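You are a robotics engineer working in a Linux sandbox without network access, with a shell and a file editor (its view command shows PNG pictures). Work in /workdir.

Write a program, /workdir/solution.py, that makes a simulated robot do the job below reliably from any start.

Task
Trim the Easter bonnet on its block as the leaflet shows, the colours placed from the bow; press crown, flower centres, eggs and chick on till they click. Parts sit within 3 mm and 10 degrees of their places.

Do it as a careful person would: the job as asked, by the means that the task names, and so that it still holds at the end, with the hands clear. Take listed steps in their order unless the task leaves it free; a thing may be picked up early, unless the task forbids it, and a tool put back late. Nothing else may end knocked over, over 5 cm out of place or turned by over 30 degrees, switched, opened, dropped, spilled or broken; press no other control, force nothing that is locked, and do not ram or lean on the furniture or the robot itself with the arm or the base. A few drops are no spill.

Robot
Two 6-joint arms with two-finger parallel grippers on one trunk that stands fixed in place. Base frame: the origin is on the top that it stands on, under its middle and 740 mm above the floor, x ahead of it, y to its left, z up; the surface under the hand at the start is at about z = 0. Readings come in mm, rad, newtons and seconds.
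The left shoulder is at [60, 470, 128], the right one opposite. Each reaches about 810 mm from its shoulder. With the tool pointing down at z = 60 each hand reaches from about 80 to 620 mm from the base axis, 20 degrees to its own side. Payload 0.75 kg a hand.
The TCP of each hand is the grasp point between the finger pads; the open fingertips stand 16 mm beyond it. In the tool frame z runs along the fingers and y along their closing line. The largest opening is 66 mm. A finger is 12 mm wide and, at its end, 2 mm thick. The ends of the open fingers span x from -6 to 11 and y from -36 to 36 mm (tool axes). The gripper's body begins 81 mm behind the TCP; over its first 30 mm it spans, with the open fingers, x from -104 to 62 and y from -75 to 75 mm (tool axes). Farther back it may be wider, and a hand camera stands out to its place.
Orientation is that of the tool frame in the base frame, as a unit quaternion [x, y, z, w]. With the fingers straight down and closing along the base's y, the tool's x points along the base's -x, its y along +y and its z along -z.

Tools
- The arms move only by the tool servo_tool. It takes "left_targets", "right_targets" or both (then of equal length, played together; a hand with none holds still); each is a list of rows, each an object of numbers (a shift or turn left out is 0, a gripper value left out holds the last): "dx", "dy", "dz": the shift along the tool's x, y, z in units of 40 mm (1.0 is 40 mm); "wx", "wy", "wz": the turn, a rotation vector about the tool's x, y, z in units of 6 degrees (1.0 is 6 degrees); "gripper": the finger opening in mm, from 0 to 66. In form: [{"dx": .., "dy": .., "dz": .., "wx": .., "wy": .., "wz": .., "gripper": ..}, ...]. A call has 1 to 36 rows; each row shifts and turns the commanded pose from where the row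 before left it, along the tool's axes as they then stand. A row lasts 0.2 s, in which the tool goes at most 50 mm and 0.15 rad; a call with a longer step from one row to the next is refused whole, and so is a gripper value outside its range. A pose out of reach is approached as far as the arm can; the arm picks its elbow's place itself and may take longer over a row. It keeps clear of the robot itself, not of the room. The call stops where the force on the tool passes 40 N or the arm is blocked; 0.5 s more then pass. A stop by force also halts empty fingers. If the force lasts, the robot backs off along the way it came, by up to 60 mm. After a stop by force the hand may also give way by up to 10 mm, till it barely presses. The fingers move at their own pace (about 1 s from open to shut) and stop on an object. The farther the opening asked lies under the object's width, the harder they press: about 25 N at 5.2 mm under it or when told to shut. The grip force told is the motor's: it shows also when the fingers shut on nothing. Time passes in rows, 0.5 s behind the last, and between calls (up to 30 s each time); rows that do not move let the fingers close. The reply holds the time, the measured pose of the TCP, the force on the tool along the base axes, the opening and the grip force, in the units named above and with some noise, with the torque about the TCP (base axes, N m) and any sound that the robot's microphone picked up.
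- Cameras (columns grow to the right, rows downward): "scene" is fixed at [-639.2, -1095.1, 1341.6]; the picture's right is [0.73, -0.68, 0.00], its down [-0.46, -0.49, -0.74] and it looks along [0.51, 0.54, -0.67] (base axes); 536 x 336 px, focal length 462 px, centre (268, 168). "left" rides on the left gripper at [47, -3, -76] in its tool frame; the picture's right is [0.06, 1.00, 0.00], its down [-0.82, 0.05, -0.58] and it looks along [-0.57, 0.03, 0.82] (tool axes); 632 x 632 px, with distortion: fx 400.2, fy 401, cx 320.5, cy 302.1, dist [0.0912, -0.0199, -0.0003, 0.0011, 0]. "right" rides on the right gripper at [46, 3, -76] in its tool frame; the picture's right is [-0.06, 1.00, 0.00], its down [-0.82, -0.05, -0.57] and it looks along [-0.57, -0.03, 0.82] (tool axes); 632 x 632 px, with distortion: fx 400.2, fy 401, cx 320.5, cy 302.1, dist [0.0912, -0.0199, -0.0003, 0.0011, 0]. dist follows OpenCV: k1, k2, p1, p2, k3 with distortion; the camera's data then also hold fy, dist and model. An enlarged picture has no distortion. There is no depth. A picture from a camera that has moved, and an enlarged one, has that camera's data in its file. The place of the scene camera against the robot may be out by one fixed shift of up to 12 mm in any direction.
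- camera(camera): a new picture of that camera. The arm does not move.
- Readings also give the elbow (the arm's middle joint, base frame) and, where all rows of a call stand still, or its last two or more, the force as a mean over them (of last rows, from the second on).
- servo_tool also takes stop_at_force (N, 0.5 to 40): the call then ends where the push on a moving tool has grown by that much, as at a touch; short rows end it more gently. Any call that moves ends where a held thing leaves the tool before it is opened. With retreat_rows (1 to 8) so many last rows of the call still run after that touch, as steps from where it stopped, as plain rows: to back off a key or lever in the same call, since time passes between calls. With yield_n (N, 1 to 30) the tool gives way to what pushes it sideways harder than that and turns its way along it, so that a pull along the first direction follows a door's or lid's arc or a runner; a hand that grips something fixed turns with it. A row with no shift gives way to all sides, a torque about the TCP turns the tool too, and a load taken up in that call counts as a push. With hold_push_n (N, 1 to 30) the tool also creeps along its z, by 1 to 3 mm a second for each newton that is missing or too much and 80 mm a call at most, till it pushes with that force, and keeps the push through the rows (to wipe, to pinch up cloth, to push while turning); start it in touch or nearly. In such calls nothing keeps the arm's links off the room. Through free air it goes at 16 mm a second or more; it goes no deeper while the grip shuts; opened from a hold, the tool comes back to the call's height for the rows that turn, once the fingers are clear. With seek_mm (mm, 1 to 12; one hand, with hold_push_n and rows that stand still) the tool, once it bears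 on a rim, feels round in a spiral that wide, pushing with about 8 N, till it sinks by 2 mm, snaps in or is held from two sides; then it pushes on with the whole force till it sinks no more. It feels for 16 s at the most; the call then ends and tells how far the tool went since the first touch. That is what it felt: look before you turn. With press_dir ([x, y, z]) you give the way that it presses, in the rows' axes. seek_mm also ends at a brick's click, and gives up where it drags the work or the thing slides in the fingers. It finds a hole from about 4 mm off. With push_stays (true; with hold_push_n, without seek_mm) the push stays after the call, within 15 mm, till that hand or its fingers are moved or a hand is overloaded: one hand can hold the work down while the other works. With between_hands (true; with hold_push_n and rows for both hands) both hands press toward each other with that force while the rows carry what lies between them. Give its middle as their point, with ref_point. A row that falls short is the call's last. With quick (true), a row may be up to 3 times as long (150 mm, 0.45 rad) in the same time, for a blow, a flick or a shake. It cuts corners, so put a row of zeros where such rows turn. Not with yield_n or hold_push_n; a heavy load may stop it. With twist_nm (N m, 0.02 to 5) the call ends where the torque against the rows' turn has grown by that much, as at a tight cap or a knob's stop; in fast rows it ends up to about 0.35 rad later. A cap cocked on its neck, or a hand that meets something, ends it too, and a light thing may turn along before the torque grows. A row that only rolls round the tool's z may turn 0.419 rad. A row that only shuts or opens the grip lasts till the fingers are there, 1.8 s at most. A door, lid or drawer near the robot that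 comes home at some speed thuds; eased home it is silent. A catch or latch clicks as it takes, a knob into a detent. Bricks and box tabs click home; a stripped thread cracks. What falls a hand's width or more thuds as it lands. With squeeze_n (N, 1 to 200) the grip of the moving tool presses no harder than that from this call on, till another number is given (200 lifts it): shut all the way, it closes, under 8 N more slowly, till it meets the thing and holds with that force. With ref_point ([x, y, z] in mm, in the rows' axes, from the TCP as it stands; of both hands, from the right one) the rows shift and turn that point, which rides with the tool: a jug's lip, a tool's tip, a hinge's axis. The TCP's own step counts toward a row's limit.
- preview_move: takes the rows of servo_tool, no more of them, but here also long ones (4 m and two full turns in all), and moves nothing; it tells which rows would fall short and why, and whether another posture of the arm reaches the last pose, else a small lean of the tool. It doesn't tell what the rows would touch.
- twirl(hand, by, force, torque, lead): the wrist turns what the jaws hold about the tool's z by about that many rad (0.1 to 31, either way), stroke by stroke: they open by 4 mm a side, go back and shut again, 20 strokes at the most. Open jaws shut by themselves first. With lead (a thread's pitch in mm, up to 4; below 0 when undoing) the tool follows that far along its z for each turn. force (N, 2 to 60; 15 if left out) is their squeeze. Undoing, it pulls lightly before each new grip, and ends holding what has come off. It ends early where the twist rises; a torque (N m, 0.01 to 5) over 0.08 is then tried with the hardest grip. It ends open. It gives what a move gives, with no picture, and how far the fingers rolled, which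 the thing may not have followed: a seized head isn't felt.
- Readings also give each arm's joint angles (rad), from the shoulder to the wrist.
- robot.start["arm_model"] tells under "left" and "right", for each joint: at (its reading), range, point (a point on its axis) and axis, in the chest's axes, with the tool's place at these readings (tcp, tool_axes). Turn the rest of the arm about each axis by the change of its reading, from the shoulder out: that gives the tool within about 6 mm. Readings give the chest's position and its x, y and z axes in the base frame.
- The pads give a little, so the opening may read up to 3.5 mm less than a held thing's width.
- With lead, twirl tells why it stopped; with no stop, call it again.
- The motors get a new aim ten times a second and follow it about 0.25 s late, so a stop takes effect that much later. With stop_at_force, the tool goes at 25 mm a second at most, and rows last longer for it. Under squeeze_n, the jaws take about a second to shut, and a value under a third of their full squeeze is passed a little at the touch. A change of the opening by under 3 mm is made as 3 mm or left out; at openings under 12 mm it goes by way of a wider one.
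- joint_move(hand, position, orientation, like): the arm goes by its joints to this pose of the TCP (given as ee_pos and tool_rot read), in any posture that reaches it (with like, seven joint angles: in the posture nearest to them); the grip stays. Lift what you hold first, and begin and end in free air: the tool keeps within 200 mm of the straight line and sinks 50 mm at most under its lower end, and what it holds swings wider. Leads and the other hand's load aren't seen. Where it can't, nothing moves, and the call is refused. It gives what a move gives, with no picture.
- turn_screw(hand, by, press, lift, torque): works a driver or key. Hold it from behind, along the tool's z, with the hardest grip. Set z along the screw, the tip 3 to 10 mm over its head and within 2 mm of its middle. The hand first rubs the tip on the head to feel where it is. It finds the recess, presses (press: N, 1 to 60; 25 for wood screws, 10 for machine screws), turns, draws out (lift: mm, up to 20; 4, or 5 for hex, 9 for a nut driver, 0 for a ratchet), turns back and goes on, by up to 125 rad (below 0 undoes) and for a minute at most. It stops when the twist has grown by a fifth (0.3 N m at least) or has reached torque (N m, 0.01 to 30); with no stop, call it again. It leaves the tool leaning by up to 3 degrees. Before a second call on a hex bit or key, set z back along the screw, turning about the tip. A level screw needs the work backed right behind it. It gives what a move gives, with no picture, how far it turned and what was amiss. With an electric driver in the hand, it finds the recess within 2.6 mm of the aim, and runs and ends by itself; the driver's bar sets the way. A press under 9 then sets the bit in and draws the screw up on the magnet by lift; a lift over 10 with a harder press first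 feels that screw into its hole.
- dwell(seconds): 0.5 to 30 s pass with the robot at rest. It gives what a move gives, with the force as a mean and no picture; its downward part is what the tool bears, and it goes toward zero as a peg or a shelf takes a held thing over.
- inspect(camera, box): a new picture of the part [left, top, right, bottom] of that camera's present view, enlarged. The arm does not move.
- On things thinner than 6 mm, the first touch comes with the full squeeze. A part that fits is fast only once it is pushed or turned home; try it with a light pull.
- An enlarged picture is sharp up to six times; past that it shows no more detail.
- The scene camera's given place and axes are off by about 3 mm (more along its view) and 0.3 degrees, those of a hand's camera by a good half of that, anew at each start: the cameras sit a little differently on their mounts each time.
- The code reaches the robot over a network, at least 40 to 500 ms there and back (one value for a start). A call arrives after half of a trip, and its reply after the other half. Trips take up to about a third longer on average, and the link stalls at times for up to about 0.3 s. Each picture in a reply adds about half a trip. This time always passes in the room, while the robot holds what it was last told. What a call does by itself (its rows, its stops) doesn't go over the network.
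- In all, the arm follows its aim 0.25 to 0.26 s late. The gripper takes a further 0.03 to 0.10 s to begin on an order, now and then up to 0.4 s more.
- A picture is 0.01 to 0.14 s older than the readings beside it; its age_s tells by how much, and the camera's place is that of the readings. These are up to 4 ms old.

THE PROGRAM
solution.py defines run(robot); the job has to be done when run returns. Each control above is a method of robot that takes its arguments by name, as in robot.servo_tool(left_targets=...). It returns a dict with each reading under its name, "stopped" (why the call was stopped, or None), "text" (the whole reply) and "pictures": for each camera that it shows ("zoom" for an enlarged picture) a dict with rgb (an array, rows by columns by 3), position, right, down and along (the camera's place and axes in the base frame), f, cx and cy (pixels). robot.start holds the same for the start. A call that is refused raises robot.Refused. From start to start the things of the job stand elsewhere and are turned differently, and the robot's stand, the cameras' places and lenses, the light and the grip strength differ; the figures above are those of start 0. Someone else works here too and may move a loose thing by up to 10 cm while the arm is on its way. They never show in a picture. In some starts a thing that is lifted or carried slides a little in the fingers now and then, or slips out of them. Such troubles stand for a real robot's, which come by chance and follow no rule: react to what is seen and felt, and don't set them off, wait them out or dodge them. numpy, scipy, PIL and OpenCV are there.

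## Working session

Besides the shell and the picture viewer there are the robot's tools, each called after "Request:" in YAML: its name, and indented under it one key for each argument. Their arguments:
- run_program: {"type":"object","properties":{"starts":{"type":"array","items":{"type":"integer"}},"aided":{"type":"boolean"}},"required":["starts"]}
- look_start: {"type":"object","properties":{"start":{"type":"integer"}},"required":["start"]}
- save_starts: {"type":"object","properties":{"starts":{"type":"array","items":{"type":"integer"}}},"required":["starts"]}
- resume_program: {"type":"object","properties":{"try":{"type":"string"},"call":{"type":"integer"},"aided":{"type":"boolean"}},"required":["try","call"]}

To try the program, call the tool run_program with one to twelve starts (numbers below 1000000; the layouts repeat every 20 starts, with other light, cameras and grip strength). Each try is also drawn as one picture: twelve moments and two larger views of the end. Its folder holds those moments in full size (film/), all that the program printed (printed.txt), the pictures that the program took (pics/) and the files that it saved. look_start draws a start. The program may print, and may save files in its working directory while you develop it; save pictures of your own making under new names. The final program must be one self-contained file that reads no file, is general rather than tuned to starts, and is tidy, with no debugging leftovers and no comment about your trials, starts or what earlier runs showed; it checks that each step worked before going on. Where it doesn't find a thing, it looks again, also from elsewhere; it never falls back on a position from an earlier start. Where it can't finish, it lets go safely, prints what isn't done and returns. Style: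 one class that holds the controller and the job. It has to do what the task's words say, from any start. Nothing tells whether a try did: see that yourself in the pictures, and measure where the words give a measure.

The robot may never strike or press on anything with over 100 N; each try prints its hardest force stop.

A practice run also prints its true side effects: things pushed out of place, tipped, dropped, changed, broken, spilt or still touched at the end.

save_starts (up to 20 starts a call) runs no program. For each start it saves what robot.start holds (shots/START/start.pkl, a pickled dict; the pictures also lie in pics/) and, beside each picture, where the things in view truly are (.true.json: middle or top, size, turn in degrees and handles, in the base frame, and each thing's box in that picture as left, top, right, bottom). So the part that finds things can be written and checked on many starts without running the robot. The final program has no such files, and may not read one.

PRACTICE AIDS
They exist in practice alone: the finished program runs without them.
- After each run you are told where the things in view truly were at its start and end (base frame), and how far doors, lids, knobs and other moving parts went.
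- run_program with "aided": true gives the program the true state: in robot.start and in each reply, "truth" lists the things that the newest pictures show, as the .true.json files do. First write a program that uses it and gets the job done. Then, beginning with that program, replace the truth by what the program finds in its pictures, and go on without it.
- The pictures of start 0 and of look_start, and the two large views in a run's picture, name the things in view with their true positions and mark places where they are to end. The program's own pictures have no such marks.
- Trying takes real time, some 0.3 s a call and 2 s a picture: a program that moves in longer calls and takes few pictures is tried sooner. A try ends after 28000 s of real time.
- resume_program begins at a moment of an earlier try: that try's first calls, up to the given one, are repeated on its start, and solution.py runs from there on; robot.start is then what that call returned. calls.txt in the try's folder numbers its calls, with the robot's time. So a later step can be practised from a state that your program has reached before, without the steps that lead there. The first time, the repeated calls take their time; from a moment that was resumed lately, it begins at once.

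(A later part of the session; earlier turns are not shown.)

```bash
cd /workdir && cat src/10_kin.py src/20_shapes.py src/30_vision.py
```

```text
"""Trim the Easter bonnet.  Lengths are in mm, angles in rad, poses are 4 x 4 matrices in the base frame."""
from collections import Counter
from itertools import product
from types import SimpleNamespace

import cv2
import numpy as np
from scipy.spatial.transform import Rotation

DEG = np.pi / 180
UP = np.array([0., 0., 1.])

# ---------------------------------------------------------------- poses


def spin(axis, angle):
    """Rotation matrices about the x, y or z axis (0, 1, 2) for any array of angles."""
    c, s = np.cos(angle), np.sin(angle)
    i, j = (axis + 1) % 3, (axis + 2) % 3
    rot = np.zeros(np.shape(angle) + (3, 3))
    rot[..., axis, axis] = 1
    rot[..., i, i], rot[..., i, j], rot[..., j, i], rot[..., j, j] = c, -s, s, c
    return rot


def pose(pos=(0, 0, 0), rot=np.eye(3)):
    pos = np.asarray(pos, float)
    out = np.zeros(np.broadcast_shapes(pos.shape[:-1], rot.shape[:-2]) + (4, 4))
    out[..., :3, :3], out[..., :3, 3], out[..., 3, 3] = rot, pos, 1
    return out


def inv(frame):
    return np.linalg.inv(frame)


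def carry(frame, points):
    return points @ np.swapaxes(frame[..., :3, :3], -1, -2) + frame[..., None, :3, 3]


def shifted(frame, step):
    return pose(frame[..., :3, 3] + step, frame[..., :3, :3])


def turn(vector):
    return cv2.Rodrigues(np.asarray(vector, float))[0]


def nudged(frame, step):
    """The frame shifted by step[:3] and turned about its own origin by step[3:], both in base axes."""
    return pose(frame[:3, 3] + step[:3], turn(step[3:]) @ frame[:3, :3])


def gap(frame, start):
    """The step that nudges start into frame."""
    rot = Rotation.from_matrix(frame[:3, :3] @ start[:3, :3].T)
    return np.r_[frame[:3, 3] - start[:3, 3], rot.as_rotvec()]


def wrap(angle, period=2 * np.pi):
    return (angle + period / 2) % period - period / 2


def heading(vector):
    return np.arctan2(vector[..., 1], vector[..., 0])


def norm(vectors):
    return np.linalg.norm(vectors, axis=-1)


def unit(vectors):
    return vectors / norm(vectors)[..., None]


def angle_between(frames, frame):
    return np.arccos(np.clip((np.sum(frames[..., :3, :3] * frame[..., :3, :3], (-2, -1)) - 1) / 2, -1, 1))


def tilt(frame):
    return np.arccos(np.clip(frame[..., 2, 2], -1, 1))


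def downward(yaw, lean=0.):
    """Tool axes with the fingers down, leaning ahead along the heading yaw, and the camera behind them."""
    return spin(2, yaw) @ spin(1, np.pi - np.asarray(lean))


# ---------------------------------------------------------------- arms

HANDS = ("left", "right")
SHOULDER = {"left": np.array([60., 470., 128.]), "right": np.array([60., -470., 128.])}
UPPER_ARM, FOREARM, HAND_LENGTH = np.array([59.5, 0., 300.]), 300., 199.8
JOINT_LOW = np.array([-2.9, -1.7, 0.42, -2.9, 0.3, -2.88])
JOINT_HIGH = np.array([2.9, 1.17, 3.0, 2.9, 2.1, 2.88])


def links(hand, q):
    """Pose of the TCP, and each joint's axis and a point on it, at the joint angles q."""
    waist = spin(2, q[..., 0])
    upper = waist @ spin(1, q[..., 1])
    fore = upper @ spin(1, q[..., 2])
    rolled = fore @ spin(2, q[..., 3])
    bent = rolled @ spin(1, q[..., 4])
    elbow = SHOULDER[hand] + upper @ UPPER_ARM
    wrist = elbow + FOREARM * fore[..., 2]
    shoulder = np.broadcast_to(SHOULDER[hand], elbow.shape)
    axes = np.stack([waist[..., 2], waist[..., 1], waist[..., 1], fore[..., 2], rolled[..., 1], bent[..., 2]], -2)
    points = np.stack([shoulder, shoulder, elbow, wrist, wrist, wrist], -2)
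    return pose(wrist + HAND_LENGTH * bent[..., 2], bent @ spin(2, q[..., 5])), axes, points


def joints(hand, tool):
    """Joint angles (elbow up, wrist bent forward) for poses of the TCP; NaN where they are too far."""
    wrist = tool[..., :3, 3] - HAND_LENGTH * tool[..., :3, 2] - SHOULDER[hand]
    upper, crank = norm(UPPER_ARM), np.arctan2(UPPER_ARM[0], UPPER_ARM[2])
    cos = (norm(wrist) ** 2 - upper ** 2 - FOREARM ** 2) / (2 * upper * FOREARM)
    bend = np.arccos(np.where(np.abs(cos) <= 1, cos, np.nan))
    rise = np.arctan2(norm(wrist[..., :2]), wrist[..., 2])
    rise = rise - np.arctan2(FOREARM * np.sin(bend), upper + FOREARM * np.cos(bend))
    rest = np.swapaxes(spin(2, heading(wrist)) @ spin(1, rise + bend), -1, -2) @ tool[..., :3, :3]
    return np.stack([heading(wrist), rise - crank, bend + crank, heading(rest[..., 2]), tilt(rest),
                     np.arctan2(rest[..., 2, 1], -rest[..., 2, 0])], -1)


# ---------------------------------------------------------------- shapes of the parts
# Each part's frame has its origin in the middle of its underside and z along its bore.


def circle(radius, z, count=48, at=(0, 0)):
    angle = np.arange(count) * 2 * np.pi / count
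    return np.c_[at[0] + radius * np.cos(angle), at[1] + radius * np.sin(angle), np.full(count, float(z))]


def lathe(profile, count=36, at=(0, 0)):
    return np.vstack([circle(radius, z, count, at) for radius, z in profile])


def ball(centre, radii):
    return lathe([(np.sin(a), np.cos(a)) for a in np.linspace(0.1, np.pi - 0.1, 12)], 24) * radii + centre


def crease(radius, z, facing=(0, 1)):
    """A circular edge, seen from the side that its face (outward, upward) is turned to."""
    return circle(radius, z), circle(*facing)


def shape(solids, creases, radius, height, period=0., marks=()):
    """Convex solids by colour (None is the part's own), sharp circles, and the turn that leaves the part alike."""
    return SimpleNamespace(solids=solids, creases=creases, radius=radius, height=height, period=period, marks=marks)


def squashed(form, across, share):
    """The shape pressed to that share of its width along the direction across."""
    press = np.eye(3) - (1 - share) * np.outer(across, across)
    return shape({tint: [solid @ press for solid in solids] for tint, solids in form.solids.items()},
                 [(ring @ press, faces) for ring, faces in form.creases], form.radius, form.height, form.period, form.marks)


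def cup(dish, root, slope, length, curl, widths, radius, height):
    """A disc with six petals; the first one points along x."""
    along, inward = np.array([np.cos(slope), 0, np.sin(slope)]), np.array([-np.sin(slope), 0, np.cos(slope)])
    stations = [0.1, 0.3, 0.45, 0.6, 0.72, 0.82, 0.9, 0.96, 1.]
    petal = np.array([[root, side * width, 0] + along * station * length + inward * (layer + curl * (side * width) ** 2)
                      for station, width in zip(stations, widths) for side in (-1, 0, 1) for layer in (0, 0.3)])
    solids = [petal @ spin(2, k * np.pi / 3).T for k in range(6)] + [lathe(dish)]
    return shape({None: solids}, [crease(2.65, FLOOR)], radius, height, np.pi / 3)


def tube(outer, inner, height):
    stave = np.array([[r * np.cos(a), r * np.sin(a), z] for r in (outer, inner) for a in (-0.11, 0, 0.11)
                      for z in (0, height)])
    staves = [stave @ spin(2, k * np.pi / 15).T for k in range(30)]
    return shape({None: staves}, [crease(inner, height), crease(outer, height)], outer, height)


def pin(angle, foot, top, orbit):
    at = (orbit * np.cos(angle), orbit * np.sin(angle))
    return lathe([(2, foot), (2, top - 2.2), (0.9, top)], 12, at)


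def bow_loop(side):
    return np.array([[83.2 + end * half, side * y, z] for end in (-1, 1) for half, y in ((5.4, 10.6), (1.8, 0)) for z in (2, 6.8)])


BLOCK_TOP, SHEET, DECK, FLOOR, CROWN_TOP, ORBIT = 40.2, 2.4, 3., 1.8, 33.1, 66.
STEM_TOP, PEG_TOP, CROWN_PIN_TOP = 25., 19.7, 51.5
HEAD, EYES = np.array([1.9, 0, 31.1]), np.array([[10., -4.7, 34.2], [10., 4.7, 34.2]])
BEAK = np.array([[12., -1.2, 30.4], [12., 0, 30.4], [12., 1.2, 30.4], [13.2, -0.6, 30.2], [13.2, 0.6, 30.2], [14.2, 0, 30]])
SHAPES = {
    "block": shape({None: [lathe([(78, 0), (78, 35.9), (74.4, 39.5)], 120), lathe([(21.1, 40), (21.1, 55), (10, 67)])]},
                   [crease(76.2, 37.7)], 78., 67.),
    "brim": shape({None: [lathe([(95, 0), (95, SHEET)], 150)], "red": [bow_loop(-1), bow_loop(1)],
                   "darker": [pin((20 + 60 * k) * DEG, 6, STEM_TOP if k % 2 else PEG_TOP, ORBIT) for k in range(6)]},
                  [crease(21, 17.4), crease(23.5, 17.4)], 95., 26., 2 * np.pi),
    "crown": shape({None: [lathe([(27.5, 0), (27.5, 25.4), (25.4, CROWN_TOP)], 60)], "darker": [pin(0, 35, CROWN_PIN_TOP, 0)]},
                   [crease(25.4, CROWN_TOP)], 27.5, 52.),
    "band": tube(31.1, 28.2, 13.1),
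    "leaf": cup([(19.5, 0), (22.3, 4.5)], 18.9, 0.739, 15.1, -0.004, [11.4, 11, 10.3, 8.9, 7.4, 5.7, 3.9, 2.1, 0.6], 30., 12.),
    "large": cup([(13.5, 0), (17, 6)], 11.5, 0.842, 21.1, 0.004, [8.5, 9, 8.9, 10.3, 9.6, 8.3, 6.6, 4.5, 1.7], 25.5, 17.),
    "small": cup([(8.7, 0), (11, 6)], 8.2, 1.085, 17.9, 0.01, [5.3, 6.4, 5.8, 6.7, 6.2, 5.4, 4.3, 2.9, 1.1], 16.5, 17.),
    "centre": shape({None: [lathe([(6, 0), (7.3, 3.6), (7.8, 9.1), (8.1, 14.9), (7.9, 20.4), (6.6, 24)])]},
                    [crease(6.6, 24), crease(6, 0, (0, -1))], 8., 24.),
    "egg": shape({None: [lathe([(6.5, 0), (10, 3.4), (12.1, 8.1), (12.7, 13.6), (12.1, 18.7), (10.4, 23.8), (8.2, 28.2),
                                (5.5, 31.6), (0.2, 33.9)])]},
                 [crease(12.5, 13.5, (1, 0)), crease(12.5, 16, (1, 0)), crease(6.5, 0, (0, -1))], 12.7, 34.,
                 marks=[crease(12.5, 14.8, (1, 0))]),
    "nest": shape({None: [lathe([(12, 0), (17.9, 2.5), (21.8, 5.6), (22.4, 8), (19.2, 12.5)])]},
                  [crease(2.7, 2.1), crease(16.8, 12.5)], 22.5, 13.),
    "chick": shape({None: [lathe([(8, 0), (11.3, 3.5), (13.2, 9), (13.9, 15), (11.7, 21), (7, 26)]), ball(HEAD, 9.4),
                           ball([0, 11.9, 14.5], [6.5, 2.2, 4.2]), ball([0, -11.9, 14.5], [6.5, 2.2, 4.2])]},
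                   [crease(8, 0, (0, -1))], 13.5, 40., 2 * np.pi)}
RIM = shape({None: SHAPES["brim"].solids[None]}, [], 95., SHEET)
BLOCK_FACE = shape({None: [circle(77, 0)]}, [], 77., 0)
CROWNED = shape({**SHAPES["brim"].solids, "darker": [*SHAPES["brim"].solids["darker"], pin(0, 37, DECK + CROWN_PIN_TOP, 0)]},
                [], 95., 54.)
FINGERTIP = np.array([3.7, 0., 17.])    # between the very ends of the fingers, in the tool frame


def finger_section(back):
    """Corners of a finger's cross-section that far back from its end, with y counted from the end's inner face."""
    return np.array([[x, y, FINGERTIP[2] - back] for x in (-1.1 - 0.384 * back, 8.5 + 0.203 * back)
                     for y in (0.109 * back, 1.8 + 0.435 * back)])


def fingers(opening, backs=(0, 20, 40, 60)):
    finger = np.vstack([finger_section(back) for back in backs]) + [0, opening / 2, 0]
    return shape({None: [finger, finger * [1, -1, 1]]}, [], 0, 0)

# ---------------------------------------------------------------- pictures

TABLE_RGB = np.array([106., 122., 133.])
SHADES = 16     # steps to a grey level in a kept picture
# Stretches of log(red / green) and log(blue / green), counted from the table's, that each colour covers.
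HUES = {"table": (-0.03, 0.02, 0.03, -0.03), "white": (0.14, -0.12, 0.2, -0.2), "blue": (-0.085, 0.09, -0.36, 0.23),
        "purple": (0.28, 0.36, 0.48, 0.72), "lilac": (0.25, 0.1, 0.36, 0.29), "pink": (0.42, 0., 0.68, 0.07),
        "red": (0.95, 0.15, 1.25, 0.35), "orange": (0.66, -0.58, 0.8, -0.92), "brown": (0.37, -0.24, 0.5, -0.42),
        "wood": (0.36, -0.42, 0.5, -0.62), "straw": (0.23, -0.43, 0.29, -0.7), "gold": (0.3, -0.92, 0.32, -1.3),
        "green": (-0.1, -0.34, -0.5, -0.59), "lime": (-0.28, -0.56, -0.47, -0.7)}
LABEL = {name: k for k, name in enumerate([*HUES, "dark"])}
AKIN = {"green": ["lime"], "lime": ["green"], "wood": ["brown"], "brown": ["wood"]}
# What rims, stripes and shaded sides look like.
FRINGE = {"straw": ["white"], "gold": ["straw"], "wood": ["straw"], "orange": ["brown", "red", "white"], "blue": ["white"],
          "lime": ["white"], "lilac": ["pink"], "purple": ["lilac"]}


def hue_table():
    grid = np.stack(np.meshgrid(*[np.arange(-160, 160) / 100] * 2, indexing="ij"), -1)
    away = []
    for ends in HUES.values():
        start, span = np.array(ends[:2]), np.subtract(ends[2:], ends[:2])
        away.append(norm(grid - start - np.clip((grid - start) @ span / (span @ span), 0, 1)[..., None] * span))
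    return np.argmin(away, 0).astype(np.uint8)


HUE_TABLE = hue_table()


def table_colour(pictures):
    """The table's colour in one camera's pictures: the most common bluish tint between the picture's top and the fingers."""
    pixels = np.vstack([cv2.blur(p["rgb"], (5, 5))[:200:4, ::4].reshape(-1, 3) for p in pictures]).astype(float)
    pixels = pixels[(pixels.mean(1) > 0.6 * np.median(pixels.mean(1))) & (pixels.max(1) < 248)]
    blue = np.log((pixels[:, 2] + 8) / (pixels[:, 0] + 8))
    return np.median(pixels[np.abs(blue - np.percentile(blue, 80)) < 0.08], 0)


def given_frame(picture):
    left, _, right = np.linalg.svd(np.array([picture["right"], picture["down"], picture["along"]], float).T)
    return pose(picture["position"], left @ right)


def make_view(picture, table):
    rgb = cv2.GaussianBlur(picture["rgb"].astype(np.float32), (0, 0), 0.7) * np.float32(TABLE_RGB / table)
    log = np.log(cv2.GaussianBlur(rgb, (0, 0), 0.7) + 8) - np.float32(np.log(TABLE_RGB + 8))
    red, blue = log[..., 0] - log[..., 1], log[..., 2] - log[..., 1]
    label = HUE_TABLE[np.clip(red * 100 + 160.5, 0, 319).astype(int), np.clip(blue * 100 + 160.5, 0, 319).astype(int)]
    label[(label <= LABEL["white"]) & (log.mean(2) < -0.8)] = LABEL["dark"]
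    return SimpleNamespace(rgb=np.uint16(rgb * SHADES), label=label, frame=given_frame(picture), size=np.array(label.shape[::-1]),
                           focal=np.array([picture["f"], picture.get("fy", picture["f"])]),
                           centre=np.array([picture["cx"], picture["cy"]]) - 0.5,
                           dist=np.array(picture.get("dist", np.zeros(5)), float))


def altered(view, **changes):
    return SimpleNamespace(**{**vars(view), "label": view.label.copy(), **changes})


def project(view, points):
    local = (points - view.frame[:3, 3]) @ view.frame[:3, :3]
    x, y = np.moveaxis(local[..., :2] / np.maximum(local[..., 2:], 1.), -1, 0)
    k1, k2, p1, p2 = view.dist[:4]
    r2 = np.minimum(x * x + y * y, 2.)
    gain = 1 + k1 * r2 + k2 * r2 * r2
    return np.stack([x * gain + 2 * p1 * x * y + p2 * (r2 + 2 * x * x),
                     y * gain + 2 * p2 * x * y + p1 * (r2 + 2 * y * y)], -1) * view.focal + view.centre


def at_height(view, pixel, z):
    """Where the ray through a pixel meets the level z; None if it doesn't."""
    matrix = np.array([[view.focal[0], 0, view.centre[0]], [0, view.focal[1], view.centre[1]], [0, 0, 1]])
    ray = view.frame[:3, :3] @ np.r_[cv2.undistortPoints(np.array([[pixel]], float), matrix, view.dist)[0, 0], 1]
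    return view.frame[:3, 3] + ray * (z - view.frame[2, 3]) / ray[2] if ray[2] < -0.2 * norm(ray) else None


def colours_at(view, pixels):
    """The picture's colours at these rows of pixels."""
    return cv2.remap(view.rgb, *np.moveaxis(np.float32(pixels), -1, 0), cv2.INTER_LINEAR, None, cv2.BORDER_REPLICATE) / SHADES


def labels_at(view, pixels):
    """Colour labels at the pixels; what lies off the picture counts as dark, like the fingers."""
    index = np.rint(pixels).astype(int)
    inside = ((index >= 0) & (index < view.size)).all(-1)
    index = np.where(inside[..., None], index, 0)
    return np.where(inside, view.label[index[..., 1], index[..., 0]], LABEL["dark"])


def is_colour(labels, colour, fringe=False):
    names = [colour, *AKIN.get(colour, []), *(FRINGE.get(colour, []) if fringe else [])]
    return np.isin(np.arange(len(LABEL)), [LABEL[name] for name in names])[labels]


def outline(view, solids, frame):
    """Points of the part, with their picture normals, along the outline that convex solids have together."""
    points, normals, pixels, polygons = [], [], [], []
    for solid in solids:
        flat = project(view, carry(frame, solid))
        hull = cv2.convexHull(flat.astype(np.float32), returnPoints=False)[:, 0]
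        after = np.roll(hull, -1)
        side = flat[after] - flat[hull]
        length = norm(side) + 1e-9
        inside = (np.abs(flat - view.size / 2) < view.size).all(1)
        ends = np.r_[0, np.cumsum(length * (inside[hull] & inside[after]) + 1e-9)]
        count = int(np.clip(ends[-1] / 3, 8, 240))
        walked = (np.arange(count) + 0.5) * ends[-1] / count
        k = np.searchsorted(ends, walked) - 1
        share = ((walked - ends[k]) / length[k])[:, None]
        points.append(solid[hull[k]] * (1 - share) + solid[after[k]] * share)
        pixels.append(flat[hull[k]] + side[k] * share)
        normals.append(side[k, ::-1] * [1, -1] / length[k, None])
        polygons.append(np.rint(np.clip(flat[hull], -4000, 4000) * 16).astype(np.int32))
    points, normals, pixels = np.vstack(points), np.vstack(normals), np.vstack(pixels)
    covered = np.zeros(view.label.shape, np.uint8)
    for polygon in polygons:
        cv2.fillConvexPoly(covered, polygon, 1, shift=4)
    beyond = np.clip(np.rint(pixels + 2 * normals), 0, view.size - 1).astype(int)
    free = covered[beyond[:, 1], beyond[:, 0]] == 0
    return points[free], normals[free]


def facing(view, ring, frame):
    points, faces = ring
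    sight = carry(inv(frame), view.frame[None, :3, 3]) - points
    return np.sum(sight * faces, 1) > 0.3 * norm(sight)


def find_edges(view, points, normals, reach, colour):
    """Look along each normal for an edge: one that leaves the colour (or a "darker" thing), else the sharpest.

    Returns the pixels found, where one was found, and where the picture was clear enough to tell."""
    start = project(view, points)
    step = max(0.5, reach / 12)
    offsets = np.arange(-np.ceil(reach / step) - 6, np.ceil(reach / step) + 7) * step
    line = start[:, None] + normals[:, None] * offsets[:, None]
    profile = colours_at(view, line)
    slope = norm(profile[:, 2:] - profile[:, :-2]) / (2 * step)
    before, peak, after = slope[:, 4:-6], slope[:, 5:-5], slope[:, 6:-4]
    score = np.minimum(peak, 12 + peak / 4) * ((peak >= before) & (peak > after) & (peak > 2.5))
    score = score / (1 + (offsets[6:-6] / reach) ** 2)
    labels = labels_at(view, line)
    dark = labels == LABEL["dark"]
    hidden = dark[:, 11:-1] & dark[:, 12:] | dark[:, :-12] & dark[:, 1:-11]
    hidden &= colour != "dark"
    if colour in ("dark", "darker"):
        score = score * ((profile[:, 7:-5] - profile[:, 5:-7]).sum(-1) > 0)
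    elif colour:
        own = is_colour(labels, colour, True).astype(float)
        inner = (own[:, :-12] + own[:, 2:-10] + own[:, 4:-8]) / 3
        outer = (own[:, 8:-4] + own[:, 10:-2] + own[:, 12:]) / 3
        score = score * np.minimum(1, 1.5 * inner) * (1 - 0.85 * outer)
    rows, best = np.arange(len(start)), score.argmax(1)
    before, peak, after = before[rows, best], peak[rows, best], after[rows, best]
    offset = offsets[6:-6][best] + step * np.clip((before - after) / np.minimum(2 * (before - 2 * peak + after), -1e-6), -1, 1)
    found = (score[rows, best] > 0.6) & ~hidden[rows, best]
    return start + normals * offset[:, None], found, found | ~hidden[:, hidden.shape[1] // 2]


def match_edges(view, form, colour, frame, reach):
    """Rows of [point of the part, picture normal, pixel found, is of the outline], and the outline's clear length."""
    rows, clear = [np.zeros((0, 8))], 0
    for tint, solids in form.solids.items():
        points, normals = outline(view, solids, frame)
        if len(points) and (tint is None or reach <= 8):
            pixels, found, seen = find_edges(view, carry(frame, points), normals, reach, tint or colour)
            rows.append(np.c_[points, normals, pixels, np.full(len(points), tint is None)][found])
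            clear += seen.sum() * (tint is None)
    scale = view.focal[0] / norm(frame[:3, 3] - view.frame[:3, 3])
    for ring in form.creases if reach <= 4 else ():
        flat = project(view, carry(frame, ring[0]))
        along = np.roll(flat, -1, 0) - np.roll(flat, 1, 0)
        keep = facing(view, ring, frame)
        keep &= np.arange(len(keep)) % max(1, int(5 / np.mean(norm(along)) + 0.5)) == 0
        if keep.any() and scale > 1.5:
            normals = along[keep, ::-1] * [1, -1] / (norm(along[keep])[:, None] + 1e-9)
            pixels, found, _ = find_edges(view, carry(frame, ring[0][keep]), normals, min(reach, 0.8 * scale), None)
            rows.append(np.c_[ring[0][keep], normals, pixels, np.zeros(keep.sum())][found])
    return np.vstack(rows), clear


def misfit(view, rows, frame):
    """How far the matched edges lie off the part's, and how that changes with a nudge of the part."""
    points = carry(frame, rows[:, :3])
    across = np.sum(project(view, points + np.vstack([np.zeros(3), np.eye(3) / 100])[:, None]) * rows[:, 3:5], -1)
    pull = (across[1:] - across[0]).T * 100
    return np.sum(rows[:, 5:7] * rows[:, 3:5], 1) - across[0], np.c_[pull, np.cross(points - frame[:3, 3], pull)]


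def fit(views, form, colour, frame, slack, reaches=(8, 4, 2.5, 2)):
    """Lay the part's edges on those of the pictures, letting its pose give by about slack (three shifts, three turns).

    Returns its pose, the information on that, the share of the clear outline that fits, and how many points do."""
    prior, firmness = frame, np.diag(1 / np.square(slack))
    for reach in reaches:
        matches = [match_edges(view, form, colour, frame, reach) for view in views]
        for width in (reach / 2, reach / 4, reach / 5):
            information, pull, good = np.zeros((6, 6)), firmness @ gap(prior, frame), 0
            for view, (rows, _) in zip(views, matches):
                error, slope = misfit(view, rows, frame)
                weight = min(1, 50 / (len(rows) + 1)) / (width ** 2 + error ** 2) * width ** 2 / (width ** 2 + error ** 2)
                information += slope.T @ (slope * weight[:, None])
                pull += slope.T @ (error * weight)
                good += np.sum((np.abs(error) < 1.) * rows[:, 7])
            frame = nudged(frame, np.linalg.solve(information + firmness, pull))
    return SimpleNamespace(frame=frame, information=information, points=good,
                           share=good / (sum(clear for _, clear in matches) + 3))


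def search(view, form, colour, stances, around):
    """Slide the part's silhouette over the picture, by up to around mm from each of these poses (all at one spot).

    Returns the best agreement (from -1 to 1) for each of them, and the pose that has it."""
    middle = carry(stances[0], np.array([[0, 0, form.height / 2]]))[0]
    sight = middle - view.frame[:3, 3]
    grain = max(form.radius, form.height / 2) / 20
    axes = np.linalg.qr(np.c_[sight, view.frame[:3, :2]])[0]
    axes = (axes * np.sign(axes[:, 0] @ sight))[:, [1, 2, 0]]
    half, margin = 30, int(around / grain) + 1
    lens = SimpleNamespace(frame=pose(view.frame[:3, 3], axes), focal=norm(sight) / grain, centre=half, dist=np.zeros(5))
    steps = np.arange(-half - margin, half + margin + 1) * grain
    labels = labels_at(view, project(view, middle + steps[:, None] * axes[:, 0] + steps[:, None, None] * axes[:, 1]))
    clear = np.float32(labels != LABEL["dark"])
    own = np.float32(is_colour(labels, colour))
    exact = np.float32(labels == LABEL[colour])
    scores, frames = [], []
    for stance in stances:
        body = np.zeros((2 * half + 1,) * 2, np.uint8)
        for solid in form.solids[None]:
            hull = cv2.convexHull(np.float32(project(lens, carry(stance, solid))))
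            cv2.fillConvexPoly(body, np.int32(hull * 16), 1, shift=4)
        body = cv2.erode(body, np.ones((2, 2)), anchor=(0, 0)) & cv2.erode(body, np.ones((2, 2)), anchor=(1, 1))
        rim = np.float32(cv2.dilate(body, np.ones((7, 7))) - body)
        body = np.float32(body)
        overlap = lambda image, mask: cv2.matchTemplate(image, mask / mask.sum(), cv2.TM_CCORR)
        score = overlap(own * 0.8 + exact * 0.2 + (1 - clear) * 0.55, body) - 0.5 * overlap(own + (1 - clear) * 0.3, rim)
        for ring in form.marks:
            mark = np.zeros_like(body)
            dots = np.rint(project(lens, carry(stance, ring[0][facing(view, ring, stance)]))).astype(int)
            mark[dots[:, 1], dots[:, 0]] = 1
            if len(dots):
                score += 0.3 * overlap(clear - own, mark)
        row, column = np.unravel_index(score.argmax(), score.shape)
        ray = sight + ((column - margin) * axes[:, 0] + (row - margin) * axes[:, 1]) * grain
        scores.append(score.max())
        frames.append(shifted(stance, ray * sight[2] / ray[2] - sight))
    return np.array(scores), np.array(frames)


def meeting(views, points):
    """Where the cameras' rays through their points (views by cases by 3) meet, and by how much they miss each other."""
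    rays = unit(points - np.array([view.frame[None, :3, 3] for view in views]))
    across = np.eye(3) * 1.003 - rays[..., None] * rays[..., None, :]
    place = np.linalg.solve(across.sum(0), (across @ points[..., None]).sum(0))
    return place[..., 0], norm((across @ (points[..., None] - place))[..., 0]).max(0)
```

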